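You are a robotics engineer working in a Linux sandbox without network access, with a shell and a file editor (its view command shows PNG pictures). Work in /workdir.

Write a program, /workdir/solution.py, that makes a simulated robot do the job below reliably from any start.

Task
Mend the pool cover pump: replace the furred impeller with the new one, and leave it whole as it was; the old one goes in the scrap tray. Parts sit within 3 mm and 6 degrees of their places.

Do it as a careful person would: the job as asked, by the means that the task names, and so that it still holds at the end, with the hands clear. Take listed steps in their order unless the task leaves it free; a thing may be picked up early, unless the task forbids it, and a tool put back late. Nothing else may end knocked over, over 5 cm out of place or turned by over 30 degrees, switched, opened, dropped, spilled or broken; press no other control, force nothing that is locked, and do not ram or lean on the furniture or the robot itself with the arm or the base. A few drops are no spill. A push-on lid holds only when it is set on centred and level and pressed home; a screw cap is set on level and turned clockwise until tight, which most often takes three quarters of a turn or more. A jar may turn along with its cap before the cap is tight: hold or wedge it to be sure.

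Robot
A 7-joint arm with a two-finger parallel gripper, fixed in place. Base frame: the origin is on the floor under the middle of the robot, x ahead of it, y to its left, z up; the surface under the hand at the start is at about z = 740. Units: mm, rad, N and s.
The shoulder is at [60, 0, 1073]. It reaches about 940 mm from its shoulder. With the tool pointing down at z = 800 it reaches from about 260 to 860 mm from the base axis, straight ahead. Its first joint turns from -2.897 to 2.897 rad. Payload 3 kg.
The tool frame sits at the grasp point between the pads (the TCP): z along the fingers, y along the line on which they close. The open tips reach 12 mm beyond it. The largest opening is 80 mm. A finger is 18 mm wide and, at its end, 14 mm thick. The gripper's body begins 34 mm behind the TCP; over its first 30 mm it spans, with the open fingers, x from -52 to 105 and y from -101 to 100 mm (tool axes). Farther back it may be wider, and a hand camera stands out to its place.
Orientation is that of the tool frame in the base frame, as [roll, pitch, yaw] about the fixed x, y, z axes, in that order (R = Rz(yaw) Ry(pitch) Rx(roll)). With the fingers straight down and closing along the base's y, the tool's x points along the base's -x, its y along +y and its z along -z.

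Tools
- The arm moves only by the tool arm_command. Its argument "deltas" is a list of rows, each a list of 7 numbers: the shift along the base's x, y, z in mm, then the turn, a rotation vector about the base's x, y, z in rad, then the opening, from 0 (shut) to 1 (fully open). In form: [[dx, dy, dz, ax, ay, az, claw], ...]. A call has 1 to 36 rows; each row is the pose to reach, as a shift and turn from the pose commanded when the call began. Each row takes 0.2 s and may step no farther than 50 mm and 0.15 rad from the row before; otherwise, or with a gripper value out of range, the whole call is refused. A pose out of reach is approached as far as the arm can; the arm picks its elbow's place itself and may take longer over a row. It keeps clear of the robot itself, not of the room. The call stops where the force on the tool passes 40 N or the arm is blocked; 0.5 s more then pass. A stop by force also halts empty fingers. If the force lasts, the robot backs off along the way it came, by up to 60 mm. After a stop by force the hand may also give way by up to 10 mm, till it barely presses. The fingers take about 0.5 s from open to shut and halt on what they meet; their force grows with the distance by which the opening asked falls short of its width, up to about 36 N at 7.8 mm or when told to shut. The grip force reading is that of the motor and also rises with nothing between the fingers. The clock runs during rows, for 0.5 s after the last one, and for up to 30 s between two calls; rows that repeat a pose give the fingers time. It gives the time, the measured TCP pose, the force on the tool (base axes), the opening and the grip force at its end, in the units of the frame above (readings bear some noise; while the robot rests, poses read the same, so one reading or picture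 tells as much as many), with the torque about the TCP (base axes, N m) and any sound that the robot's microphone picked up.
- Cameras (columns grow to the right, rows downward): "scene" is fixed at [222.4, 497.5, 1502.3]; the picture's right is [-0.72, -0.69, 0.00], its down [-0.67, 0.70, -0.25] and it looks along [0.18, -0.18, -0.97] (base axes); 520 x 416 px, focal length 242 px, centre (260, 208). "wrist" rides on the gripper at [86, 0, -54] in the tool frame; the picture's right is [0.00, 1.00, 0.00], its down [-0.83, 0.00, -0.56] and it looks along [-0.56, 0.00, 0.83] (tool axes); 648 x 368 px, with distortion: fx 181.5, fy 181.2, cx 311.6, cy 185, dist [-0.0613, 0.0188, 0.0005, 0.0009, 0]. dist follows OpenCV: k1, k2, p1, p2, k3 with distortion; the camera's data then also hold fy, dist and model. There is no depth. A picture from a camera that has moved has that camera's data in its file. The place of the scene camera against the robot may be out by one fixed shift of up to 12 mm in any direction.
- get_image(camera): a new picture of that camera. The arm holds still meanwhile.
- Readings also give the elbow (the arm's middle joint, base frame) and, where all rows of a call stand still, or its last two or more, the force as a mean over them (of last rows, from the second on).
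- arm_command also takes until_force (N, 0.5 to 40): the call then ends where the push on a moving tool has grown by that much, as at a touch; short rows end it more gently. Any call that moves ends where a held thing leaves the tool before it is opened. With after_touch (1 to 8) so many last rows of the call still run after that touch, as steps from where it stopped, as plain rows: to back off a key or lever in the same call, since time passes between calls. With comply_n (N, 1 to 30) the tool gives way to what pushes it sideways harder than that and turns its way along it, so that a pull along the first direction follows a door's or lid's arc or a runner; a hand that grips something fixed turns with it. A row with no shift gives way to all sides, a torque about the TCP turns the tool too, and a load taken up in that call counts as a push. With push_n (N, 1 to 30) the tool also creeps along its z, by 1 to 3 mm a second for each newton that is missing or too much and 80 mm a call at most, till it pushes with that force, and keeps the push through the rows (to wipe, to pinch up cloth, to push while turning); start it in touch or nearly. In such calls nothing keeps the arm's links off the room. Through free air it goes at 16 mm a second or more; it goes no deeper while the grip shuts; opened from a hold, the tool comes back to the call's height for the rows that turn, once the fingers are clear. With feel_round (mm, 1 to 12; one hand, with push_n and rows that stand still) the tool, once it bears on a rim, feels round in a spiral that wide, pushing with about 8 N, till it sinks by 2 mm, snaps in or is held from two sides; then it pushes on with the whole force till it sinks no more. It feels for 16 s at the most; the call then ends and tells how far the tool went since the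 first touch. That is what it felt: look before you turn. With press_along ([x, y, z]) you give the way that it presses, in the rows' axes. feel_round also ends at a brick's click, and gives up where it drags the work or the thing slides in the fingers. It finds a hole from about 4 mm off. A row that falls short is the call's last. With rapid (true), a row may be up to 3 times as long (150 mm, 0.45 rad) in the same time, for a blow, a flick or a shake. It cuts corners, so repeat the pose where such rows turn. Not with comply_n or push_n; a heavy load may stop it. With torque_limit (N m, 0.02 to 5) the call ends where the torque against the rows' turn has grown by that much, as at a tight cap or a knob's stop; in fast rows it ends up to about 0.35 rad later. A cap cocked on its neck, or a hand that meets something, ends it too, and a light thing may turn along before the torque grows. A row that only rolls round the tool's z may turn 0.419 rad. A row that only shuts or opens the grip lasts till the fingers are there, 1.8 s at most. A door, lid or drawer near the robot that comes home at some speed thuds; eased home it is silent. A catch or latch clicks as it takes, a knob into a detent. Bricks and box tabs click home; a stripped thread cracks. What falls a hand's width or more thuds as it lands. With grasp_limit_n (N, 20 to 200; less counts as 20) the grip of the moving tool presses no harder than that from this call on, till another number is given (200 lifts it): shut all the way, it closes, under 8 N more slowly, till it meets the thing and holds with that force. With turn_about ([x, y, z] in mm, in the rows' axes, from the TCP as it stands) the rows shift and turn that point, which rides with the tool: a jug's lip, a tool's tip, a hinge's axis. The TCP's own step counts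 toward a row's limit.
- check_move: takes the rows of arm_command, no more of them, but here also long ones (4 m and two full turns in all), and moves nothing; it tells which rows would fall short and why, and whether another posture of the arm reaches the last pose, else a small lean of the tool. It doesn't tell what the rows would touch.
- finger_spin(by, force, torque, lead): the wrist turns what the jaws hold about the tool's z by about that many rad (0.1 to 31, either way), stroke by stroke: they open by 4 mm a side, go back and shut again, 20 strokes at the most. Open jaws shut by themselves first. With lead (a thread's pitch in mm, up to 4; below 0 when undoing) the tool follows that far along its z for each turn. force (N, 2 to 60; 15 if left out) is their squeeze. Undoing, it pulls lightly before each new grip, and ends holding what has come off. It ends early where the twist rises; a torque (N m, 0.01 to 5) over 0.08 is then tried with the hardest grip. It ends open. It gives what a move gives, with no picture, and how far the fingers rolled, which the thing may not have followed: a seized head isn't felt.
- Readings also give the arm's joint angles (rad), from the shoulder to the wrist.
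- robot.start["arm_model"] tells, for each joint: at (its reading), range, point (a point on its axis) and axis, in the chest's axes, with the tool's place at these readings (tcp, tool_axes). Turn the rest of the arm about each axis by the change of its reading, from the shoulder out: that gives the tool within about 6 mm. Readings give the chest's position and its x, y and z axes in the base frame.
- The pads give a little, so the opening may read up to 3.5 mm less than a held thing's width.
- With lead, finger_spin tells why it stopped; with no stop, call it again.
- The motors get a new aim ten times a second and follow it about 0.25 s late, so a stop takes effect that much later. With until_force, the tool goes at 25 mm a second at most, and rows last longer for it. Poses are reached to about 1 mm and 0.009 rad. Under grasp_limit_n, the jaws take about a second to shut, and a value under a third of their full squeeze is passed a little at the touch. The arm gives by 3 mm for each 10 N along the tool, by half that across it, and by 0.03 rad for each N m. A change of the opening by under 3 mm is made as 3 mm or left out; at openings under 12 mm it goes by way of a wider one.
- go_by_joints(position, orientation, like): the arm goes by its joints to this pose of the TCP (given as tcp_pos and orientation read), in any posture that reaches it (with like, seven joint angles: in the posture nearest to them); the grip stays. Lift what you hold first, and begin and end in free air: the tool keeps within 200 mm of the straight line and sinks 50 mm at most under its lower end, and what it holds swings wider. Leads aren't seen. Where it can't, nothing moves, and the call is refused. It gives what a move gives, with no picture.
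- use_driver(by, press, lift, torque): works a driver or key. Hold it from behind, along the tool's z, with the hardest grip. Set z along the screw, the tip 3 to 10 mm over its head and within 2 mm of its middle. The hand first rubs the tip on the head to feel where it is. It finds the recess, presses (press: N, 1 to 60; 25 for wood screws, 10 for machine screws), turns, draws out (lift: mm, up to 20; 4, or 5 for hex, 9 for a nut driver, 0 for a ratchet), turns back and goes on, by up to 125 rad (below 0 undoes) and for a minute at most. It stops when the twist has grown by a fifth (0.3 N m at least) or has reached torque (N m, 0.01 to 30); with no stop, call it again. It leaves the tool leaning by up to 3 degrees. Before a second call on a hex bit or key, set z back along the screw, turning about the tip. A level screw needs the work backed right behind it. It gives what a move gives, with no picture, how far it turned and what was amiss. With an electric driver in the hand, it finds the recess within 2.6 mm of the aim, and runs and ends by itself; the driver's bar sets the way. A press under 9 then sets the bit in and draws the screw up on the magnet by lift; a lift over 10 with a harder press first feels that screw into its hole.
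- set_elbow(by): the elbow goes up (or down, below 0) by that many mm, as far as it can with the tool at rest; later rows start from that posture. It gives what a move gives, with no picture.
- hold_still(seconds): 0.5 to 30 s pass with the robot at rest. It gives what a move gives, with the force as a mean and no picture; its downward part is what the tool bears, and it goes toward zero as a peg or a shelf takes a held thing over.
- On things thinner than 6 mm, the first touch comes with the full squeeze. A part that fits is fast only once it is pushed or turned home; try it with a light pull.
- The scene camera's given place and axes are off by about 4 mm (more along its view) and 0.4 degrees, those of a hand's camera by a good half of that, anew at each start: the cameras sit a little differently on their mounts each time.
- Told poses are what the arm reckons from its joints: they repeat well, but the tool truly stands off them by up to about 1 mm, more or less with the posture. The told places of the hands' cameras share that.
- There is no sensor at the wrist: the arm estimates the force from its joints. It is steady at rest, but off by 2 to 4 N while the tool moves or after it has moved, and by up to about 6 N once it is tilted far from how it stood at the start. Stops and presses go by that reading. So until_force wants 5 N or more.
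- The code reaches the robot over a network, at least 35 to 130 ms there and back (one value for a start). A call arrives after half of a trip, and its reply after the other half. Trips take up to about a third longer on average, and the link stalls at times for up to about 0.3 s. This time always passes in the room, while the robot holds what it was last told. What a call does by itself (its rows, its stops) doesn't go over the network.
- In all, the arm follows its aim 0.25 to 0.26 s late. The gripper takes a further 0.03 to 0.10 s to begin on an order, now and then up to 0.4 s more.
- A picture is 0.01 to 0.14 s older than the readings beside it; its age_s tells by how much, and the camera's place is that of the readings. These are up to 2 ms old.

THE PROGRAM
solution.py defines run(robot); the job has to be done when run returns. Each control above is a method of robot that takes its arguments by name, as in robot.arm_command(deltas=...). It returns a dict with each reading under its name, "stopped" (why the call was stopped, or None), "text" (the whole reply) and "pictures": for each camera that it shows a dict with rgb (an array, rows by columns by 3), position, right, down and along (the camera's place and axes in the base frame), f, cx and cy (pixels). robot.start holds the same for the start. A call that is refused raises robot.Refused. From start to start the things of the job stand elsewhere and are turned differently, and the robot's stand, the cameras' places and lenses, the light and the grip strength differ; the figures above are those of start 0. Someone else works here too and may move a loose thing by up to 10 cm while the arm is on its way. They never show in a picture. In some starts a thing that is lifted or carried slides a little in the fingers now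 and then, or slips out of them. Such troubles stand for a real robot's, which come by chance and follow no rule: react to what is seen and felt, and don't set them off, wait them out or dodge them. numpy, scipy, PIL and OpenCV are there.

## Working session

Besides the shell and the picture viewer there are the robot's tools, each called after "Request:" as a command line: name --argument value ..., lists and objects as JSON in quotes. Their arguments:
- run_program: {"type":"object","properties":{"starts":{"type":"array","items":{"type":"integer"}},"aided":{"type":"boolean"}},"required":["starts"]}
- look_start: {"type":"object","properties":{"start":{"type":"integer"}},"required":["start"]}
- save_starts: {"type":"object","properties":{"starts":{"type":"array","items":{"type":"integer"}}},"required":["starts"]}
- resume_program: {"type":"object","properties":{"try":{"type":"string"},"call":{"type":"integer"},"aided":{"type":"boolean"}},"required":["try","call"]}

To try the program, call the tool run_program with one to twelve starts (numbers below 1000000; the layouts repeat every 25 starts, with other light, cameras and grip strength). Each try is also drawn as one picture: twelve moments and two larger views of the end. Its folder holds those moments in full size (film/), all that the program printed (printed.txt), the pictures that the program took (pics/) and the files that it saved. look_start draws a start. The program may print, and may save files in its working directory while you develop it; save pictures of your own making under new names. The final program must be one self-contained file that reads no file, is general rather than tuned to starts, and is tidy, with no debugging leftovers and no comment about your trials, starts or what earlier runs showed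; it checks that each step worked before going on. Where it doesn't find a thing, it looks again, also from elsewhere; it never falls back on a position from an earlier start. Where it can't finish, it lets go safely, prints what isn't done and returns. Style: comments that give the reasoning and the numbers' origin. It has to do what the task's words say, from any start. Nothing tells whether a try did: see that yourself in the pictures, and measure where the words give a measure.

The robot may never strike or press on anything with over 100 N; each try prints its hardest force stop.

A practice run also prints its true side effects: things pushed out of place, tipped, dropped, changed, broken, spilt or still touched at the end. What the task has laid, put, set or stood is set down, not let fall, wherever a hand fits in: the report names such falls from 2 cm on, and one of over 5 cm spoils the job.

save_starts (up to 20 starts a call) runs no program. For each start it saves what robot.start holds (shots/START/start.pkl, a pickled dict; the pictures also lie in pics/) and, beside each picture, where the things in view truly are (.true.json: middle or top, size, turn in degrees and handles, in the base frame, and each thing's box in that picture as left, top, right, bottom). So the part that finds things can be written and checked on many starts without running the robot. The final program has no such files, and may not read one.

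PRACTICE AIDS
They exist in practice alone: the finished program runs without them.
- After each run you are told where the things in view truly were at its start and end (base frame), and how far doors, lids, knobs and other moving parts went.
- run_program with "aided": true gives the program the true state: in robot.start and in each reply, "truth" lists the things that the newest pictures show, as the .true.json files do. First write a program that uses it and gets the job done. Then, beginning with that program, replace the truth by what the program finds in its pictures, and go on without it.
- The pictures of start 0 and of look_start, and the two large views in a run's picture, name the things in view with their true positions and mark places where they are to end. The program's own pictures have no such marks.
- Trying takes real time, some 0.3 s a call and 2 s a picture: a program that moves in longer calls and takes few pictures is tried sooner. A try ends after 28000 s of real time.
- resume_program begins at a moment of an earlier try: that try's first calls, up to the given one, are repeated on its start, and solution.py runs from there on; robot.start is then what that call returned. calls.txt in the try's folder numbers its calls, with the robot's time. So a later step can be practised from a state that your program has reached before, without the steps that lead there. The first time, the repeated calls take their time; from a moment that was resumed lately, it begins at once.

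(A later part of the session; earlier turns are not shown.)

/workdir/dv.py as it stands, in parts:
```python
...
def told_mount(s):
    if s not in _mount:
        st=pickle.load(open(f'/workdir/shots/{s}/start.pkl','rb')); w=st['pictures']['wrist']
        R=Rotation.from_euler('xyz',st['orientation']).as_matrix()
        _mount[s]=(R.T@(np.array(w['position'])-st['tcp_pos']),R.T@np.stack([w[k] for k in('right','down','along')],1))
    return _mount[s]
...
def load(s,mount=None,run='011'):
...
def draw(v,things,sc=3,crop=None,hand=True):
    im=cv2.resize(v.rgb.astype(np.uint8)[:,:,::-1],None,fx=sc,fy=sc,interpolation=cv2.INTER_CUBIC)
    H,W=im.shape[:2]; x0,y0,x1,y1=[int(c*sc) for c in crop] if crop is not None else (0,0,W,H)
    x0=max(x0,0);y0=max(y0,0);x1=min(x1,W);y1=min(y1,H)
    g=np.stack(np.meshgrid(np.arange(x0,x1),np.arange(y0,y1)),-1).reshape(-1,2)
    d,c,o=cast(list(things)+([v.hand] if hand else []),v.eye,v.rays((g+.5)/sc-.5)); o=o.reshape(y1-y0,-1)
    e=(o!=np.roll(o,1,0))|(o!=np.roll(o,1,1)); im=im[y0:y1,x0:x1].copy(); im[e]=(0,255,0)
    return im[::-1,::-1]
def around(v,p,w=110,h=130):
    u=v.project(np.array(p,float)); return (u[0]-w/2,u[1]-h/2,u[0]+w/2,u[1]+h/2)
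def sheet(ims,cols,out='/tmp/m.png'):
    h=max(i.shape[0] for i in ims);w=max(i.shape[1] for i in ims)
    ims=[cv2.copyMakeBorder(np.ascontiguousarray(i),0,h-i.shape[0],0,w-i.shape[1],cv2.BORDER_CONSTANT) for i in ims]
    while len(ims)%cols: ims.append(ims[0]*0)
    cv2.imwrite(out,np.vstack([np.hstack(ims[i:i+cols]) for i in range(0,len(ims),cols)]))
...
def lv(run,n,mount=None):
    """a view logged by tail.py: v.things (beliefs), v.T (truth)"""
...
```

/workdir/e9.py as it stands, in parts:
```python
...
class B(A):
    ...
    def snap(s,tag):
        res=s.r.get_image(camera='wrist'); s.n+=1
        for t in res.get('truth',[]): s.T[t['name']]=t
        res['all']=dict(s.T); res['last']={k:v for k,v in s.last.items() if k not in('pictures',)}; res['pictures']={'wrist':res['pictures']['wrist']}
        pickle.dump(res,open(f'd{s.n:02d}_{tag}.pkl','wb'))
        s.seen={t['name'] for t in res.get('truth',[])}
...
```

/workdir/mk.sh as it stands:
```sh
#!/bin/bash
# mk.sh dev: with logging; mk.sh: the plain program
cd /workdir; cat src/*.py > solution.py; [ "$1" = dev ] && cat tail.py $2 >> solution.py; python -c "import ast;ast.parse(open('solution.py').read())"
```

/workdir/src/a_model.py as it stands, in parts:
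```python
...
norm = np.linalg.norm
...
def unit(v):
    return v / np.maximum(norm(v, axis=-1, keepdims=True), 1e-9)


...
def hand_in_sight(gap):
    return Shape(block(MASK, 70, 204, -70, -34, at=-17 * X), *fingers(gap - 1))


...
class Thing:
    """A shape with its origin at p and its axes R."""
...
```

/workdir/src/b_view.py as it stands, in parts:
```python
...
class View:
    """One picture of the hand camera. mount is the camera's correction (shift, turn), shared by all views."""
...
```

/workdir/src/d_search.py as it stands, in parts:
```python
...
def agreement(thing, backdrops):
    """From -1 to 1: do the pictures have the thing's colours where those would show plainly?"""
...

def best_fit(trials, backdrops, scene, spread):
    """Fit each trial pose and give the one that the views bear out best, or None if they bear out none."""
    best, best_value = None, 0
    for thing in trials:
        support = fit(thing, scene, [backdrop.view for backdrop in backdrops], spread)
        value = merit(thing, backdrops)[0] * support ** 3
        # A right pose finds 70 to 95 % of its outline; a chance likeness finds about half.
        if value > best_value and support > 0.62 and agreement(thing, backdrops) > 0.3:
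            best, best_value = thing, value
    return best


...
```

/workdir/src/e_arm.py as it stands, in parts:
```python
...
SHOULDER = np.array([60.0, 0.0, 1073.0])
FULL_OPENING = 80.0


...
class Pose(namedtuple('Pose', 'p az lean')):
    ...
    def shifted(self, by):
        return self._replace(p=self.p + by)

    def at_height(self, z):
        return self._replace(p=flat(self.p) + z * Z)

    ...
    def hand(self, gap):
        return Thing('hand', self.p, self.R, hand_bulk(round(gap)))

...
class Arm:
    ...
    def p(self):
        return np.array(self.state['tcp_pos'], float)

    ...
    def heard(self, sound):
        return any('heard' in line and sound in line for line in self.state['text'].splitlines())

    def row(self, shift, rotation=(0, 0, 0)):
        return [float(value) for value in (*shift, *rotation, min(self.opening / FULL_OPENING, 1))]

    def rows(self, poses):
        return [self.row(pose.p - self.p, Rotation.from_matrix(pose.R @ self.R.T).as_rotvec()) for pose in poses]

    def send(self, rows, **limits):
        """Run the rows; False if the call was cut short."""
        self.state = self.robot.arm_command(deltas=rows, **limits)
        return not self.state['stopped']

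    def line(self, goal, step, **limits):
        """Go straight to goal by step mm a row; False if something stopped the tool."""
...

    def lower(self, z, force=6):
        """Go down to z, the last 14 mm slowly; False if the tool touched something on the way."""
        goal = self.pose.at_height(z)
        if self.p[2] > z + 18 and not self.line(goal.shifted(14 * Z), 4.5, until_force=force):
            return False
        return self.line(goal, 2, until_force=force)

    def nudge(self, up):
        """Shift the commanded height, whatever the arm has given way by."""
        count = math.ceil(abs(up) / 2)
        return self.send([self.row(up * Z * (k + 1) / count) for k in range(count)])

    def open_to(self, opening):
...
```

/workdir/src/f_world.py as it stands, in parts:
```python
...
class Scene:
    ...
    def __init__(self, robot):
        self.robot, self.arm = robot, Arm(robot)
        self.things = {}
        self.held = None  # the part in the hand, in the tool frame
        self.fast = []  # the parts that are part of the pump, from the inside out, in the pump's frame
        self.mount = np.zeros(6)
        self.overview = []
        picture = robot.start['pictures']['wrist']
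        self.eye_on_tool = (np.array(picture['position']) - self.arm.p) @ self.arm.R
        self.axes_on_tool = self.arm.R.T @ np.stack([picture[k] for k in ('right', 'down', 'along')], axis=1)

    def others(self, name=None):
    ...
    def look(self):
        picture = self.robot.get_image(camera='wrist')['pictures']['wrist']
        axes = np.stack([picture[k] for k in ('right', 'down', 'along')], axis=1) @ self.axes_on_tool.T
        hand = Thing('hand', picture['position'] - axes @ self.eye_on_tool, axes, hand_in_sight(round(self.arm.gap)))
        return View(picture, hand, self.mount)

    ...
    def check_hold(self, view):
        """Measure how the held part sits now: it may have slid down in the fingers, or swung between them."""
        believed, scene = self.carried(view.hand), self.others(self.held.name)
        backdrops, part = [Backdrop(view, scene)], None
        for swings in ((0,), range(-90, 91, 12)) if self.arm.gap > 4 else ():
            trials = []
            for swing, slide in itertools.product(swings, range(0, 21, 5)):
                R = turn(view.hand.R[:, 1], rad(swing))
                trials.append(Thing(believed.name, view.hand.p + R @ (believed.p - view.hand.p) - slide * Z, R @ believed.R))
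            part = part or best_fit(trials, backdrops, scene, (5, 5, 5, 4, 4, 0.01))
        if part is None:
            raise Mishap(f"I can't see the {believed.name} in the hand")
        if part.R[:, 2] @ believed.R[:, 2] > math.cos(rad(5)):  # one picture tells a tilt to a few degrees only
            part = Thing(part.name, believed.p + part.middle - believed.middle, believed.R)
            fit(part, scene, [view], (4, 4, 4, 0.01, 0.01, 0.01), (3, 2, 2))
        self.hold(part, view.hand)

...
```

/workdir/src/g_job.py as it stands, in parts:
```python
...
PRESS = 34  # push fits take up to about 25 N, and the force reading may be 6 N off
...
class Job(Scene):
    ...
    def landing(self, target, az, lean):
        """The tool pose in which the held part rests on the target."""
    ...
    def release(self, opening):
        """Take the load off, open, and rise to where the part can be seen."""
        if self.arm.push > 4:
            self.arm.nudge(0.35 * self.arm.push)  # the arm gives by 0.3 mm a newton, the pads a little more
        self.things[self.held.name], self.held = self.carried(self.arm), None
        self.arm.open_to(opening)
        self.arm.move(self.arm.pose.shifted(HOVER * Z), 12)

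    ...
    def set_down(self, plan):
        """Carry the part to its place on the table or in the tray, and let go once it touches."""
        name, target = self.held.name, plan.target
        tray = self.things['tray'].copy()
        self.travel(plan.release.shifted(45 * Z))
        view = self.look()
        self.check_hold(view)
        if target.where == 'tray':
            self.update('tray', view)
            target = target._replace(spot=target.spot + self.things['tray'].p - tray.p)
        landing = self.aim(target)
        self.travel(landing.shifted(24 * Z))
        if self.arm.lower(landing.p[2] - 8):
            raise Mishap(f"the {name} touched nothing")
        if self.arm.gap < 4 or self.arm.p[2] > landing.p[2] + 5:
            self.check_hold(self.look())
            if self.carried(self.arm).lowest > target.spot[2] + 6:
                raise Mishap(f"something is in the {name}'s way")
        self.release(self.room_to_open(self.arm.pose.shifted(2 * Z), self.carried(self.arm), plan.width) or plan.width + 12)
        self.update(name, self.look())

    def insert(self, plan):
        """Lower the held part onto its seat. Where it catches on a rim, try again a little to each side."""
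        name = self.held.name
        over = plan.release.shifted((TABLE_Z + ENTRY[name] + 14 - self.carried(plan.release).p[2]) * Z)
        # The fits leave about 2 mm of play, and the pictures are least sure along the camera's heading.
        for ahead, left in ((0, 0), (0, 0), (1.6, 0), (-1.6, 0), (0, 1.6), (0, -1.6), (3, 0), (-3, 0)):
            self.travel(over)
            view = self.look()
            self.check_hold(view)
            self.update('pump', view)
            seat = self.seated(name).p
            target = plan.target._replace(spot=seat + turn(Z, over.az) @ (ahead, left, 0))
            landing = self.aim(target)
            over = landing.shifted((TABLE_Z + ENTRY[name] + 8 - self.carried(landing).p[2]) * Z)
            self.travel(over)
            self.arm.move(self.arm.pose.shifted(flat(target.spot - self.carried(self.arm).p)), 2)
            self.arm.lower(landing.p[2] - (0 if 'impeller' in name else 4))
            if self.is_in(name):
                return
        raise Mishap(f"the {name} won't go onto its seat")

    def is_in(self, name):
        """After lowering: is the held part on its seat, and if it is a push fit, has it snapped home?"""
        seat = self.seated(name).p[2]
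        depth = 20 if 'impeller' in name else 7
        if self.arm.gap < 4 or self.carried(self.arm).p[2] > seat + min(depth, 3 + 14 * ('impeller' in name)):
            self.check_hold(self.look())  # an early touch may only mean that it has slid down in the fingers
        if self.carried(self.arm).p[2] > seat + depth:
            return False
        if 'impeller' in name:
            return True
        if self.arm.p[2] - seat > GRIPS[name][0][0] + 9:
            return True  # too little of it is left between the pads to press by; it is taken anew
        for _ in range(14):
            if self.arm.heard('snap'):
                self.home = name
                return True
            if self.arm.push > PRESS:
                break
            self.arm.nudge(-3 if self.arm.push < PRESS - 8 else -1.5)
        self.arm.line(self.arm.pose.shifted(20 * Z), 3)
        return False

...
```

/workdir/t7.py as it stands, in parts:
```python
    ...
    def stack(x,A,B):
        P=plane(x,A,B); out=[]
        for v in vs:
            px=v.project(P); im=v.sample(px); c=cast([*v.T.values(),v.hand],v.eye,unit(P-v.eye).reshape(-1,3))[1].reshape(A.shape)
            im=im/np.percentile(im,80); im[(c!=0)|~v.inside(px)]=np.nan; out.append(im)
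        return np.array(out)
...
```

```bash
cd /workdir; cat runs/015_start2/log.txt | cut -c1-200
```

```text
  20.4  v7 keep tray p[240.8 748.8 739.5] tilt0 yaw-45 ERR[ 0.8 -1.2 -0.5] true tilt None yaw -45.0
  20.4  v7 keep holder p[538.6 438.6 739.9] tilt0 yaw135 ERR[ 1.6  0.6 -0.1] true tilt 0 yaw -45.0
  20.4  v7 keep new impeller p[358.  621.2 740. ] tilt0 yaw-3 ERR[ 1.  -0.8  0.5] true tilt 0 yaw -63.0
  20.4 mount [-1.8  0.1  0.7] [-0.  -0.1 -0.1] pump p[522.3 654.2 740.1] tilt0 yaw-44 ERR[ 0.8 -0.1  0.6] true tilt 0 yaw -44.0 ['pump', 'leaflet', 'tray', 'holder', 'new impeller']
  20.4 HANDLE #14 cage table
  20.4    check_move would fall short: row 3, 4, 5, 6, 7, 8, 9, 10 (row 3: joint 7 at its end (1 is at the shoulder); short by 12.0 mm and 2.356 rad; another posture of th
  20.4    check_move would fall short: row 3, 4, 5, 6, 7, 8, 9, 10, 11, 12 (row 3: the arm is stretched; short by 17.0 mm and 3.316 rad; another posture of the arm reaches
  20.4  plan cage [522.4 654.2 909.1] az20 l10 w 21 43 -> table 0.0 [367.1 468.3 821. ] az0 l10
  46.5  v8 keep pump p[522.9 654.  740.2] tilt0 yaw-43 ERR[ 1.5 -0.1  0.7] true tilt 0 yaw -44.0
  46.5  v8 keep cage p[523.  654.3 828.2] tilt0 yaw-43 ERR[ 1.  -0.7 -0.3] true tilt 0 yaw -44.0
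  46.5  plan cage [523.  654.3 909.2] az-0 l10 w 21 43 -> table 0.0 [367.4 468.1 821. ] az-0 l10
  52.3  v9 keep cage p[522.8 654.4 828.2] tilt0 yaw-43 ERR[ 0.8 -0.6 -0.3] true tilt 0 yaw -44.0
  54.7  picked cage [13.9 -1.7 79.9] gap 20.8
  54.7    #28  ['heard: pop'] z 923.4 F [-0.4, -1.3, -1.1] gap 20.8
  62.5  v10 hold [12.8 -1.  80.1] cage p[368.3 467.4 784.9] tilt1 yaw-42 ERR[ 1.2 -0.7  0.4] true tilt 0 yaw -42.0 gap 20.8
  64.9    #35 stopped in row 6: the force on the tool changed by as much as was asked; the commanded pose now lies on the ro [] z 821.2 F [-1.5, -0.5, 1.1] gap 20.8
  69.3  v11 keep cage p[366.9 466.1 740. ] tilt0 yaw-42 ERR[ 0.9 -0.9  0.5] true tilt 0 yaw -42.0
  69.3 HANDLE #38 chamber table
  69.3  plan chamber [523.  654.  860.2] az0 l10 w 57 79 -> table 0.0 [226.4 534.7 772. ] az0 l10
  72.5  v12 keep pump p[522.8 653.8 740.1] tilt0 yaw-44 ERR[ 1.4 -0.4  0.6] true tilt 0 yaw -44.0
  72.5  v12 keep chamber p[523.1 653.8 828.1] tilt0 yaw-44 ERR[ 1.1 -0.2  0.1] true tilt 0 yaw -44.0
  72.5  plan chamber [523.1 653.8 860.1] az0 l10 w 57 79 -> table 0.0 [207.7 540.2 772. ] az0 l10
  78.1  v13 keep chamber p[523.2 653.9 828.1] tilt0 yaw-44 ERR[ 1.2 -0.1  0.1] true tilt 0 yaw -44.0
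  78.1    #48  ['heard: pop'] z 859.6 F [-0.2, -1.8, 0.4] gap 57.0
  79.7  picked chamber [ 5.  -0.5 31.1] gap 57.0
  87.8  v14 hold [ 3.1 -1.  31.7] chamber p[209.7 539.9 784.8] tilt0 yaw-23 ERR[ 1.8 -0.2 -0.2] true tilt 0 yaw -24.0 gap 57.0
  90.4    #56 stopped in row 6: the force on the tool changed by as much as was asked; the commanded pose now lies on the ro [] z 771.6 F [-1.3, -1.4, 0.2] gap 57.0
  95.0  v15 keep chamber p[207.7 538.9 740. ] tilt0 yaw-23 ERR[ 1.7 -0.1 -0. ] true tilt 0 yaw -24.0
  95.0  plan old impeller [522.9 653.8 850.1] az-8 l10 w 41 63 -> tray 0 [240.7 748.8 799. ] az-0 l10
  98.5  v16 keep pump p[522.7 653.8 740.3] tilt0 yaw-44 ERR[ 1.3 -0.4  0.8] true tilt 0 yaw -44.0
  98.5  v16 keep old impeller p[522.8 653.3 794.8] tilt0 yaw-43 ERR[ 0.8 -0.7  0.3] true tilt 0 yaw -44.0
  98.5 HANDLE #63 old impeller tray
  98.5  plan old impeller [522.8 653.3 850.3] az-8 l10 w 41 63 -> tray 0 [240.7 748.8 799. ] az-0 l10
  99.9  v17 keep pump p[522.7 653.9 740.3] tilt0 yaw-43 ERR[ 1.3 -0.3  0.8] true tilt 0 yaw -44.0
  99.9  v17 keep old impeller p[522.9 653.7 794.8] tilt0 yaw-44 ERR[ 0.9 -0.3  0.3] true tilt 0 yaw -44.0
  99.9  plan old impeller [522.9 653.7 850.3] az-8 l10 w 41 63 -> tray 0 [240.7 748.8 799. ] az-0 l10
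 105.6  v18 keep old impeller p[523.  653.7 794.8] tilt0 yaw-44 ERR[ 1.  -0.3  0.3] true tilt 0 yaw -44.0
 107.2  picked old impeller [ 9.8 -0.6 54.4] gap 40.4
 114.6  v19 hold [ 7.4 -0.9 55.6] old impeller p[242.1 749.2 788.1] tilt1 yaw-14 ERR[ 2.2  1.1 -1.4] true tilt 1 yaw -14.0 gap 40.4
 114.6  v19 keep tray p[243.2 749.9 738.9] tilt0 yaw-45 ERR[ 3.2 -0.1 -1.1] true tilt None yaw -45.0
 117.5    #80 stopped in row 6: the force on the tool changed by as much as was asked; the commanded pose now lies on the ro [] z 799.5 F [-0.8, -1.9, -0.8] gap 40.4
 122.0  v20 keep old impeller p[242.5 747.5 742.9] tilt0 yaw-13 ERR[ 1.5  0.5 -1.6] true tilt 0 yaw -14.0
 122.0 HANDLE #83 new impeller pump
 122.0  plan new impeller [358.  621.2 785. ] az23 l10 w 41 63 -> pump 0 [522.7 653.9 850.4] az-8 l10
 126.3  v21 keep new impeller p[439.8 640.1 748.3] tilt73 yaw180 ERR[ 1.3 -1.   0. ] true tilt 74 yaw -72.0
 126.3  plan new impeller [397.7 631.1 761.2] az-50 l25 w 41 63 -> table 0.0 [427.6 316.4 785. ] az0 l-48
 133.5  v22 keep new impeller p[438.  641.4 746.5] tilt70 yaw179 ERR[ 0.3 -1.2 -0.1] true tilt 74 yaw -72.0
 133.5  plan new impeller [397.2 630.2 761.8] az-47 l25 w 41 63 -> table 0.0 [427.6 316.4 785. ] az0 l-45
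 138.9  v23 keep new impeller p[438.5 641.5 748.6] tilt73 yaw-180 ERR[ 0.4 -1.   0.7] true tilt 74 yaw -72.0
 140.5  picked new impeller [-33.3  -0.8  30. ] gap 40.8
 148.8 !! #103 check_hold Mishap("I can't see the new impeller in the hand")
 155.7    #107 stopped in row 14: the force on the tool changed by as much as was asked; the commanded pose now lies on the r [] z 785.0 F [-0.4, 2.8, -0.6] gap 40.8
 161.7 HANDLE #109 new impeller pump
 161.7  plan new impeller [427.3 316.4 785.2] az15 l10 w 41 63 -> pump 0 [522.6 654.1 850. ] az-8 l7
 166.8  v25 keep new impeller p[430.6 316.5 740. ] tilt0 yaw-155 ERR[ 1.6 -0.5 -0.5] true tilt 0 yaw -35.0
 166.8  plan new impeller [430.6 316.5 785. ] az15 l10 w 41 63 -> pump 0 [522.8 653.9 850.4] az-8 l10
 172.4  v26 keep new impeller p[430.5 316.6 740. ] tilt0 yaw-155 ERR[ 1.5 -0.4 -0.5] true tilt 0 yaw -35.0
 174.5  picked new impeller [ 7.4  0.  44.9] gap 41.0
 181.7  v27 hold [ 5.5 -0.9 45.4] new impeller p[525.1 654.7 848.3] tilt1 yaw-163 ERR[ 1.9 -0.1 -0.2] true tilt 0 yaw -43.0 gap 41.0
 181.7  v27 keep pump p[522.8 653.7 740.2] tilt0 yaw-44 ERR[ 1.3 -0.5  0.7] true tilt 0 yaw -44.0
 185.4    #128 stopped in row 3: the force on the tool changed by as much as was asked; the commanded pose now lies on the ro [] z 862.6 F [1.1, 2.4, -0.8] gap 41.0
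 186.6  is_in? foot [ 1.3  1.4 22.2] F [1.1, 2.4, -0.8]
 186.6  v28 hold [ 6.  -1.2 45.1] new impeller p[523.4 653.  817. ] tilt1 yaw-163 ERR[ 2.1  0.  -0.5] true tilt 1 yaw -43.0 gap 41.0
 186.6  is_in False foot [ 1.2  0.8 22.4] F [1.1, 2.4, -0.8]
 189.4  v29 hold [ 5.8 -1.  45.3] new impeller p[522.6 652.7 842.5] tilt1 yaw-163 ERR[ 1.3 -0.3 -0. ] true tilt 1 yaw -43.0 gap 41.0
 189.4  v29 keep pump p[522.6 653.9 740.3] tilt0 yaw-44 ERR[ 1.2 -0.3  0.8] true tilt 0 yaw -44.0
 193.1    #137 stopped in row 8: the force on the tool changed by as much as was asked; the commanded pose now lies on the ro [] z 854.6 F [2.6, 2.3, -1.7] gap 41.0
 195.3  is_in? foot [ 0.6  0.9 14.2] F [2.6, 2.3, -1.7]
 195.3  is_in True foot [ 0.6  0.9 14.2] F [2.6, 2.3, -1.7]
 198.0  v30 keep pump p[522.8 653.8 740.6] tilt0 yaw-43 ERR[ 1.4 -0.4  1.1] true tilt 0 yaw -44.0
 198.0  v30 keep new impeller p[522.6 653.9 795.1] tilt0 yaw-164 ERR[ 1.6 -0.1  0.6] true tilt 0 yaw -44.0
 198.0 HANDLE #140 chamber pump
 198.0  plan chamber [207.7 538.9 772. ] az-0 l10 w 57 79 -> pump 0 [522.9 653.8 860.6] az-0 l10
 203.6  v31 keep chamber p[208.4 538.9 740. ] tilt0 yaw-23 ERR[ 2.4 -0.1 -0. ] true tilt 0 yaw -24.0
 203.6  plan chamber [208.4 538.9 772. ] az-0 l10 w 57 79 -> pump 0 [522.9 653.8 860.6] az-0 l10
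 209.2  v32 keep chamber p[207.5 538.3 740. ] tilt0 yaw-23 ERR[ 1.5 -0.7  0. ] true tilt 0 yaw -24.0
 211.5  picked chamber [ 5.7 -0.8 31.6] gap 57.0
 218.6  v33 hold [ 3.3 -1.4 32.7] chamber p[525.5 653.8 868.9] tilt1 yaw-43 ERR[ 2.2 -0.2 -1.1] true tilt 1 yaw -44.0 gap 57.0
 218.6  v33 keep pump p[522.6 653.8 740.5] tilt0 yaw-43 ERR[ 1.2 -0.4  1. ] true tilt 0 yaw -44.0
 223.0    #160 stopped in row 8: the force on the tool changed by as much as was asked; the commanded pose now lies on the ro [] z 861.9 F [0.2, 0.4, 0.2] gap 57.0
 225.2  is_in? foot [0.3 0.8 0.6] F [0.2, 0.4, 0.2]
 229.0    #165  ['heard: snap'] z 859.8 F [-1.5, -1.6, 17.7] gap 56.8
 230.0  is_in True foot [ 1.2  1.9 -1.4] F [-1.5, -1.6, 17.7]
 234.6 !! #168 handle Mishap("the arm didn't get there (None)")
 240.1 HANDLE #171 cage pump
 240.1  plan cage [366.9 466.1 821. ] az-0 l10 w 21 43 -> pump 0 [522.7 653.8 909.5] az0 l10
 242.6  v34 keep cage p[366.7 465.8 740. ] tilt0 yaw-42 ERR[ 0.7 -1.2  0.5] true tilt 0 yaw -42.0
 242.6  plan cage [366.7 465.8 821. ] az-0 l10 w 21 43 -> pump 0 [522.7 653.8 909.5] az0 l10
 248.2  v35 keep cage p[367.1 466.3 740. ] tilt0 yaw-42 ERR[ 1.1 -0.7  0.5] true tilt 0 yaw -42.0
 249.8  picked cage [13.9 -0.1 79.7] gap 20.8
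 256.7  v36 hold [12.1 -1.2 79.9] cage p[524.2 653.9 901. ] tilt1 yaw-43 ERR[ 0.9 -0.1 -0.5] true tilt 0 yaw -44.0 gap 20.8
 256.7  v36 keep pump p[522.2 653.8 740.7] tilt0 yaw-43 ERR[ 0.8 -0.3  1.2] true tilt 0 yaw -44.0
 262.6    #189 stopped in row 7: the force on the tool changed by as much as was asked; the commanded pose now lies on the ro [] z 910.6 F [-0.7, -0.9, 0.7] gap 20.8
 264.9  is_in? foot [-0.4  0.4  1. ] F [-0.7, -0.9, 0.7]
 269.6    #195  ['heard: snap'] z 908.8 F [-1.1, -2.6, 21.9] gap 20.8
 270.6  is_in True foot [ 1.5  2.  -0.7] F [-1.1, -2.6, 21.9]
 275.1 !! #198 handle Mishap("the arm didn't get there (None)")
 285.6 END cpu 37 pics 36
```

View /workdir/runs/015_start2/film.png

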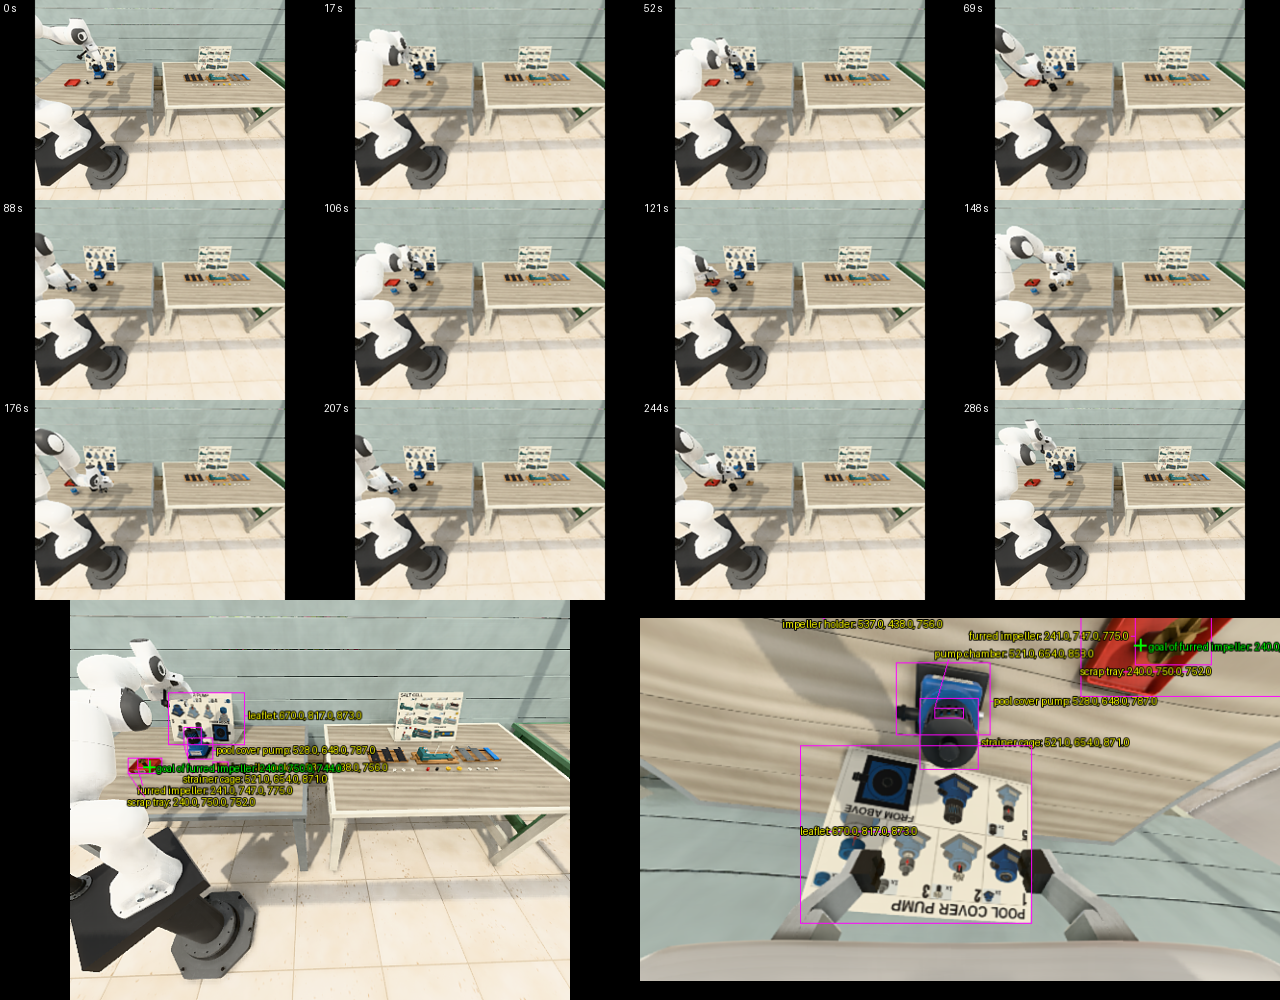

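```bash
cd /workdir; cat > /tmp/a.py <<'EOF'
import sys; sys.path.insert(0,'/workdir')
from dv import *
np.set_printoptions(suppress=True,precision=1)
for n in range(7,26):
    v=lv('015_start2',n); t=v.truth.get('new impeller')
    print(n,v.hand.p,t and (np.round(t['centre']),t['tilt']))
vs=[lv('015_start2',n) for n in (21,23,24)]
sheet([draw(v,list(v.things.values()),1) for v in vs[:2]]+[draw(vs[2],[],1),draw(vs[2],list(vs[2].things.values()),2,around(vs[2],vs[2].hand.p,320,180))],2)
EOF
export OMP_NUM_THREADS=1 OPENBLAS_NUM_THREADS=1; python /tmp/a.py; sed -n 80,90p runs/015_start2/calls.txt | cut -c1-200;  sed -n 160,170p runs/015_start2/calls.txt | cut -c1-250
```

```text
7 [486.9 606.3 964.9] (array([357., 622., 770.]), 0)
8 [521.8 652.1 956. ] (array([357., 622., 770.]), 0)
9 [523.  652.4 909. ] (array([357., 622., 770.]), 0)
10 [366.8 466.6 866. ] (array([357., 622., 770.]), 0)
11 [365.6 465.9 868.4] (array([357., 622., 770.]), 0)
12 [523.  653.1 907.1] (array([357., 622., 770.]), 0)
13 [522.3 652.2 859.4] (array([357., 622., 770.]), 0)
14 [208.1 537.7 816.5] (array([357., 622., 770.]), 0)
15 [205.7 535.9 819.6] (array([357., 622., 770.]), 0)
16 [522.5 652.1 896.7] (array([357., 622., 770.]), 0)
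17 [522.3 652.2 898.8] (array([357., 622., 770.]), 0)
18 [522.6 652.8 849.8] (array([357., 622., 770.]), 0)
19 [240.8 746.8 844.2] (array([357., 622., 770.]), 0)
20 [242.1 745.  847. ] (array([357., 622., 770.]), 0)
21 [359.8 618.6 833.2] (array([410., 635., 757.]), 74)
22 [397.9 630.9 808.3] (array([410., 635., 757.]), 74)
23 [397.2 630.7 761.7] (array([410., 635., 757.]), 74)
24 [427.4 315.9 831.4] (array([428., 317., 816.]), 5)
25 [427.7 315.2 832.5] (array([429., 317., 771.]), 0)
80 119.3 s arm_command
81 120.7 s arm_command
82 122.0 s arm_command
83 122.1 s get_image
84 122.5 s check_move
85 124.8 s arm_command
86 126.3 s arm_command
87 126.4 s get_image
88 128.5 s check_move
89 129.3 s arm_command
90 132.6 s arm_command
160 225.2 s arm_command
161 226.2 s arm_command
162 227.1 s arm_command
163 228.1 s arm_command
164 229.0 s arm_command
165 230.0 s arm_command
166 231.3 s arm_command
167 233.1 s arm_command
168 234.6 s arm_command
169 237.2 s hold_still
170 238.9 s arm_command
```

View /tmp/m.png

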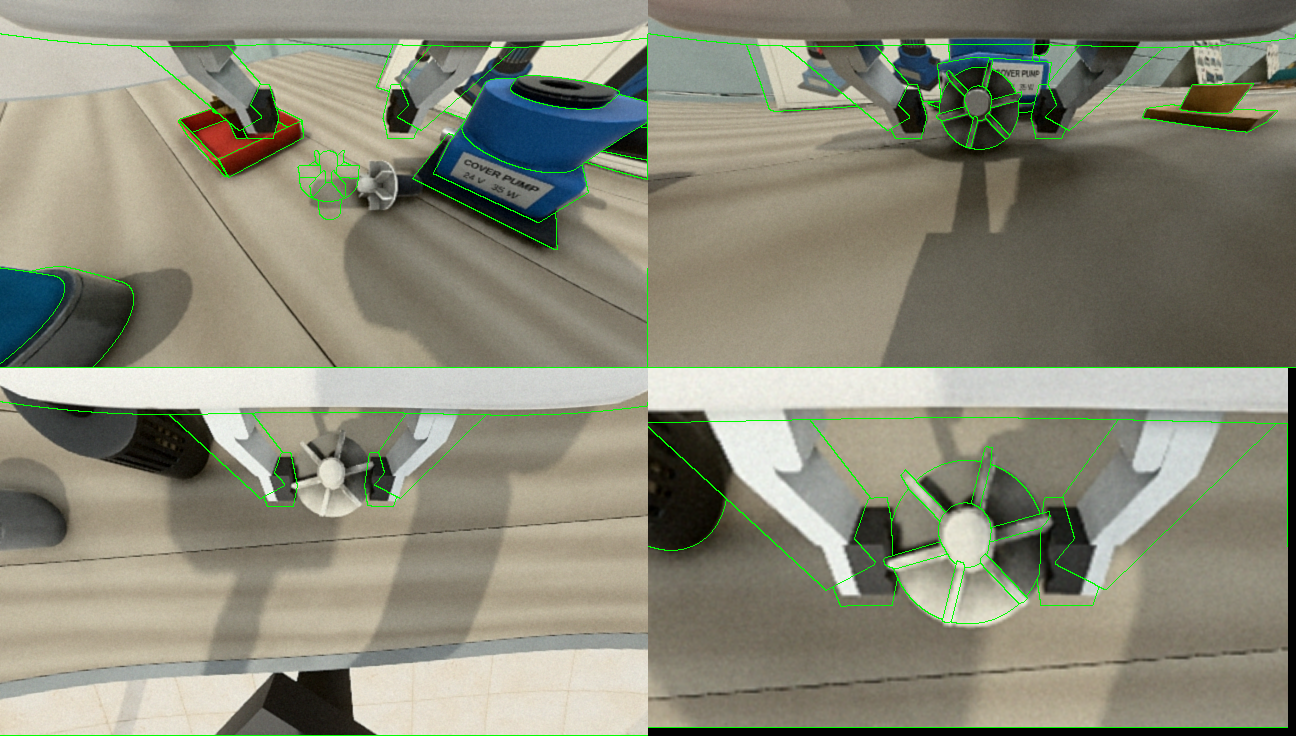

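```bash
cd /workdir; cat > /tmp/a.py <<'EOF'
import sys; sys.path.insert(0,'/workdir')
from dv import *
np.set_printoptions(suppress=True,precision=2)
st=pickle.load(open('shots/2/start.pkl','rb')); print(st['tcp_pos'],st['orientation'],{k:v for k,v in st['pictures']['wrist'].items() if k!='rgb'})
c,A=told_mount(2); print(c)
for f in sorted(glob.glob('runs/012_start7/d*.pkl'))[:14]:
    d=pickle.load(open(f,'rb'))
    if 'last' not in d: continue
    c,A=told_mount(7); w=d['pictures']['wrist']
    Rt=np.stack([w[k] for k in('right','down','along')],1)@A.T; pt=np.array(w['position'])-Rt@c
    R=Rotation.from_euler('xyz',d['last']['orientation']).as_matrix()
    print(f[-14:],(pt-d['last']['tcp_pos'])@R,np.degrees(Rotation.from_matrix(R.T@Rt).as_rotvec()))
EOF
export OMP_NUM_THREADS=1 OPENBLAS_NUM_THREADS=1; python /tmp/a.py
```

```text
[463.5, 295.8, 1090.8] [3.142, 0.0, 3.142] {'position': array([ 379.7,  294.9, 1146. ]), 'right': array([0., 1., 0.]), 'down': array([ 0.83, -0.  ,  0.56]), 'along': array([ 0.56, -0.  , -0.83]), 'f': 181.5, 'cx': 311.6, 'cy': 185.0, 'fy': 181.2, 'dist': array([-0.06,  0.02,  0.  ,  0.  ,  0.  ]), 'model': 'radial', 'age_s': 0.038}
[ 83.8   -0.89 -55.2 ]
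/d01_hover.pkl [-1.17  0.19  0.24] [0.04 0.05 0.05]
7/d02_held.pkl [-1.09 -0.19  0.26] [0.06 0.08 0.07]
7/d03_held.pkl [-0.83 -0.01 -0.08] [0.01 0.01 0.05]
7/d04_held.pkl [-0.93  0.19  0.48] [ 0.02  0.03 -0.01]
7/d05_held.pkl [-1.12 -0.01  0.18] [0.02 0.04 0.02]
7/d06_held.pkl [-1.03 -0.24  0.35] [0.01 0.03 0.05]
7/d07_held.pkl [-1.19  0.18 -0.03] [-0.01  0.02  0.01]
7/d08_held.pkl [-1.29 -0.09  0.49] [-0.05  0.03 -0.07]
7/d09_held.pkl [-1.07 -0.23  0.47] [-0.02  0.01  0.05]
7/d10_held.pkl [-1.05  0.12  0.19] [0.09 0.02 0.07]
7/d11_held.pkl [-1.19  0.17  0.36] [-0.04  0.02  0.  ]
7/d12_held.pkl [-1.19 -0.07  0.43] [-0.01  0.05 -0.01]
7/d13_held.pkl [-1.13 -0.04  0.35] [ 0.03  0.08 -0.01]
7/d14_held.pkl [-0.91  0.09  0.43] [0.05 0.06 0.07]
```

```bash
cd /workdir; python - <<'EOF'
def sub(f,a,b,n=1):
    s=open(f).read(); assert s.count(a)>=1,(f,a); open(f,'w').write(s.replace(a,b,n))
f='src/f_world.py'
sub(f,'''        picture = robot.start['pictures']['wrist']
        self.eye_on_tool = (np.array(picture['position']) - self.arm.p) @ self.arm.R
        self.axes_on_tool = self.arm.R.T @ np.stack([picture[k] for k in ('right', 'down', 'along')], axis=1)
''','')
sub(f,'''        axes = np.stack([picture[k] for k in ('right', 'down', 'along')], axis=1) @ self.axes_on_tool.T
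        hand = Thing('hand', picture['position'] - axes @ self.eye_on_tool, axes, hand_in_sight(round(self.arm.gap)))
        return View(picture, hand, self.mount)''','''        return View(picture, Thing('hand', self.arm.p, self.arm.R, hand_in_sight(round(self.arm.gap))), self.mount)''')
sub(f,'self.eye_on_tool','CAMERA')
sub(f,'''            part = part or best_fit(trials, backdrops, scene, (5, 5, 5, 4, 4, 0.01))
''','''            # The fingers' gap says that it is there, so its colours need not stand out.
            part = part or best_fit(trials, backdrops, scene, (5, 5, 5, 4, 4, 0.01), least_agreement=-0.1)
''')
f='src/d_search.py'
sub(f,'def best_fit(trials, backdrops, scene, spread):','def best_fit(trials, backdrops, scene, spread, least_agreement=0.3):')
sub(f,'agreement(thing, backdrops) > 0.3','agreement(thing, backdrops) > least_agreement')
f='src/e_arm.py'
sub(f,'FULL_OPENING = 80.0\n','CAMERA = np.array([86.0, 0.0, -54.0])  # in the tool frame\nFULL_OPENING = 80.0\n')
sub(f,'''        return [self.row(pose.p - self.p, Rotation.from_matrix(pose.R @ self.R.T).as_rotvec()) for pose in poses]
''','''        rows, last = [], np.zeros(3)
        for pose in poses:
            short = Rotation.from_matrix(pose.R @ self.R.T).as_rotvec()
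            # Past a half turn, keep going the same way round.
            last = min(short, short - 2 * math.pi * unit(short), key=lambda rotation: norm(rotation - last))
            rows.append(self.row(pose.p - self.p, last))
        return rows
''')
sub(f,'''    def lower(self, z, force=6):
        """Go down to z, the last 14 mm slowly; False if the tool touched something on the way."""
        goal = self.pose.at_height(z)
        if self.p[2] > z + 18 and not self.line(goal.shifted(14 * Z), 4.5, until_force=force):
            return False
        return self.line(goal, 2, until_force=force)

    def nudge(self, up):
        """Shift the commanded height, whatever the arm has given way by."""
        count = math.ceil(abs(up) / 2)
        return self.send([self.row(up * Z * (k + 1) / count) for k in range(count)])
''','''    def lower(self, z, beyond=0, force=6):
        """Go down to z and that much beyond, the last of the way slowly; False if the tool touched something."""
        goal, stop = self.pose.at_height(z - beyond), np.inf
        while True:
            if ((self.p[2] < z + 14 or self.line(goal.at_height(z + 10), 4.5, until_force=force))
                    and self.line(goal, 2, until_force=force)):
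                return True
            # The force reading wanders by some newtons, so an early stop counts only if it comes twice at one height.
            if self.p[2] < z + 2 or self.p[2] > stop - 1.5:
                return False
            stop = self.p[2]

    def nudge(self, up):
        """Shift the commanded height, whatever the arm has given way by."""
        count = max(math.ceil(abs(up) / 2), 1)
        return self.send([self.row(up * Z * (k + 1) / count) for k in range(count)])

    def press(self, limit):
        """Push down in short steps till something snaps in or the force is at limit, and ease off; True on a snap."""
        start, asked, free = self.p[2], 0.0, True
        while free and not self.heard('snap') and self.push < limit and asked < 40:
            step = 3 if self.push < limit - 8 else 1.5
            asked += step
            free = self.nudge(-step)
        snapped = self.heard('snap')
        if free and asked:
            self.nudge(asked - (start - self.p[2]))
        return snapped
''')
f='src/g_job.py'
sub(f,'''        if self.arm.push > 4:
            self.arm.nudge(0.35 * self.arm.push)  # the arm gives by 0.3 mm a newton, the pads a little more
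''','')
sub(f,'"""Take the load off, open, and rise','"""Open, and rise')
sub(f,'self.arm.lower(landing.p[2] - 8)','self.arm.lower(landing.p[2], beyond=8)')
sub(f,"self.arm.lower(landing.p[2] - (0 if 'impeller' in name else 4))","self.arm.lower(landing.p[2], beyond=0 if 'impeller' in name else 4)")
sub(f,'''        for _ in range(14):
            if self.arm.heard('snap'):
                self.home = name
                return True
            if self.arm.push > PRESS:
                break
            self.arm.nudge(-3 if self.arm.push < PRESS - 8 else -1.5)
''','''        if self.arm.press(PRESS):
            self.home = name
            return True
''')
EOF
./mk.sh dev
```

```text
(no output)
```

Request:
run_program --starts '[0,1,3,4,5,6]' --aided true

```text
start 0: the program ran to its end; ended at 226 s after 160 calls; force stops 0; side effects: none; picture: runs/016_start0/film.png
truly, at the start (base frame, mm): pool cover pump middle [449.0, 645.0, 787.0], turned 11.0 degrees; new impeller middle [276.0, 437.0, 770.0], turned -153.0 degrees; filter foam middle [440.0, 644.0, 874.0], turned 11.0 degrees; pump chamber middle [440.0, 644.0, 858.0], turned 11.0 degrees; strainer cage middle [440.0, 644.0, 871.0], turned 11.0 degrees; scrap top [240.0, 750.0, 744.0], turned -45.0 degrees; impeller holder middle [537.0, 439.0, 756.0], turned -45.0 degrees
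truly, at the end (base frame, mm): pool cover pump middle [449.0, 645.0, 787.0], turned 11.0 degrees; pump chamber middle [441.0, 644.0, 858.0], turned 11.0 degrees; strainer cage middle [441.0, 644.0, 871.0], turned 10.0 degrees; furred impeller middle [241.0, 749.0, 775.0], turned 47.0 degrees; scrap top [240.0, 750.0, 744.0], turned -45.0 degrees; leaflet middle [583.0, 866.0, 873.0], turned -38.0 degrees; scrap tray middle [240.0, 750.0, 752.0], turned -45.0 degrees; impeller holder middle [537.0, 439.0, 756.0], turned -45.0 degrees
The pump is mended.

start 1: the program ran to its end; ended at 230 s after 164 calls; force stops 0; side effects: none; picture: runs/016_start1/film.png
truly, at the start (base frame, mm): pool cover pump middle [486.0, 516.0, 787.0], turned -25.0 degrees; new impeller middle [766.0, 445.0, 770.0], turned 130.0 degrees; filter foam middle [478.0, 519.0, 874.0], turned -25.0 degrees; strainer cage middle [478.0, 519.0, 871.0], turned -25.0 degrees; scrap top [346.0, 714.0, 744.0], turned -45.0 degrees
truly, at the end (base frame, mm): pool cover pump middle [486.0, 515.0, 787.0], turned -25.0 degrees; pump chamber middle [478.0, 519.0, 858.0], turned -24.0 degrees; strainer cage middle [478.0, 519.0, 871.0], turned -24.0 degrees; furred impeller middle [347.0, 714.0, 775.0], turned -22.0 degrees; scrap top [346.0, 714.0, 744.0], turned -45.0 degrees; impeller holder middle [643.0, 403.0, 756.0], turned -45.0 degrees; scrap tray middle [346.0, 714.0, 752.0], turned -45.0 degrees; leaflet middle [792.0, 718.0, 873.0], turned -62.0 degrees
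The pump is mended.

start 3: the program ran to its end; ended at 242 s after 166 calls; force stops 0; side effects: none; picture: runs/016_start3/film.png
truly, at the start (base frame, mm): pool cover pump middle [557.0, 593.0, 787.0], turned -33.0 degrees; new impeller middle [398.0, 376.0, 770.0], turned 24.0 degrees; filter foam middle [549.0, 598.0, 874.0], turned -33.0 degrees; strainer cage middle [549.0, 598.0, 871.0], turned -33.0 degrees; scrap top [390.0, 728.0, 744.0], turned 21.0 degrees
truly, at the end (base frame, mm): pool cover pump middle [557.0, 593.0, 787.0], turned -33.0 degrees; pump chamber middle [549.0, 598.0, 858.0], turned -33.0 degrees; strainer cage middle [549.0, 598.0, 871.0], turned -35.0 degrees; furred impeller middle [388.0, 726.0, 775.0], turned -23.0 degrees; scrap top [390.0, 728.0, 744.0], turned 21.0 degrees; impeller holder middle [502.0, 474.0, 756.0], turned -45.0 degrees; scrap tray middle [390.0, 728.0, 752.0], turned 21.0 degrees; leaflet middle [556.0, 935.0, 873.0], turned -47.0 degrees
The pump is mended.

start 4: the program ran to its end; ended at 264 s after 187 calls; force stops 0; side effects: none; picture: runs/016_start4/film.png
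truly, at the start (base frame, mm): pool cover pump middle [510.0, 634.0, 787.0], turned -38.0 degrees; new impeller middle [534.0, 395.0, 757.0], turned -29.0 degrees; strainer cage middle [503.0, 639.0, 871.0], turned -38.0 degrees; scrap top [276.0, 785.0, 744.0], turned -45.0 degrees
truly, at the end (base frame, mm): pool cover pump middle [510.0, 634.0, 787.0], turned -38.0 degrees; pump chamber middle [503.0, 639.0, 858.0], turned -37.0 degrees; strainer cage middle [503.0, 639.0, 871.0], turned -38.0 degrees; furred impeller middle [276.0, 783.0, 775.0], turned -16.0 degrees; scrap top [276.0, 785.0, 744.0], turned -45.0 degrees; impeller holder middle [475.0, 448.0, 756.0], turned -31.0 degrees; leaflet middle [739.0, 790.0, 873.0], turned -49.0 degrees; scrap tray middle [276.0, 785.0, 752.0], turned -45.0 degrees
The pump is mended.

start 5: the program ran to its end; ended at 221 s after 160 calls; force stops 1, the hardest at 40 N; side effects: none; picture: runs/016_start5/film.png
truly, at the start (base frame, mm): pool cover pump middle [338.0, 582.0, 787.0], turned -136.0 degrees; new impeller middle [477.0, 437.0, 770.0], turned 100.0 degrees; filter foam middle [345.0, 588.0, 874.0], turned -136.0 degrees; strainer cage middle [345.0, 588.0, 871.0], turned -136.0 degrees; scrap top [276.0, 785.0, 744.0], turned -45.0 degrees
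truly, at the end (base frame, mm): pool cover pump middle [339.0, 582.0, 787.0], turned -136.0 degrees; pump chamber middle [345.0, 588.0, 858.0], turned -138.0 degrees; strainer cage middle [345.0, 588.0, 871.0], turned -137.0 degrees; furred impeller middle [277.0, 785.0, 775.0], turned -136.0 degrees; scrap top [276.0, 785.0, 744.0], turned -45.0 degrees; scrap tray middle [276.0, 785.0, 752.0], turned -45.0 degrees; impeller holder middle [573.0, 474.0, 756.0], turned -45.0 degrees; leaflet middle [618.0, 852.0, 873.0], turned -61.0 degrees
The pump is mended.

start 6: the program ran to its end; ended at 365 s after 263 calls; force stops 0; side effects: none; picture: runs/016_start6/film.png
truly, at the start (base frame, mm): pool cover pump middle [469.0, 420.0, 787.0], turned -15.0 degrees; new impeller middle [625.0, 588.0, 770.0], turned -19.0 degrees; filter foam middle [460.0, 422.0, 874.0], turned -15.0 degrees; strainer cage middle [460.0, 422.0, 871.0], turned -15.0 degrees; scrap top [417.0, 714.0, 744.0], turned -45.0 degrees
truly, at the end (base frame, mm): pool cover pump middle [469.0, 419.0, 787.0], turned -15.0 degrees; pump chamber middle [460.0, 422.0, 858.0], turned -14.0 degrees; strainer cage middle [460.0, 422.0, 871.0], turned 10.0 degrees; furred impeller middle [418.0, 714.0, 774.0], turned -26.0 degrees; scrap top [417.0, 715.0, 744.0], turned -45.0 degrees; impeller holder middle [714.0, 403.0, 756.0], turned -45.0 degrees; scrap tray middle [417.0, 715.0, 752.0], turned -45.0 degrees
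the arm didn't get there (stopped in row 4: the held thing left the tool; the commanded pose is now the measured one); trying again
the cage isn't between the fingers; trying again
The pump is mended.
```

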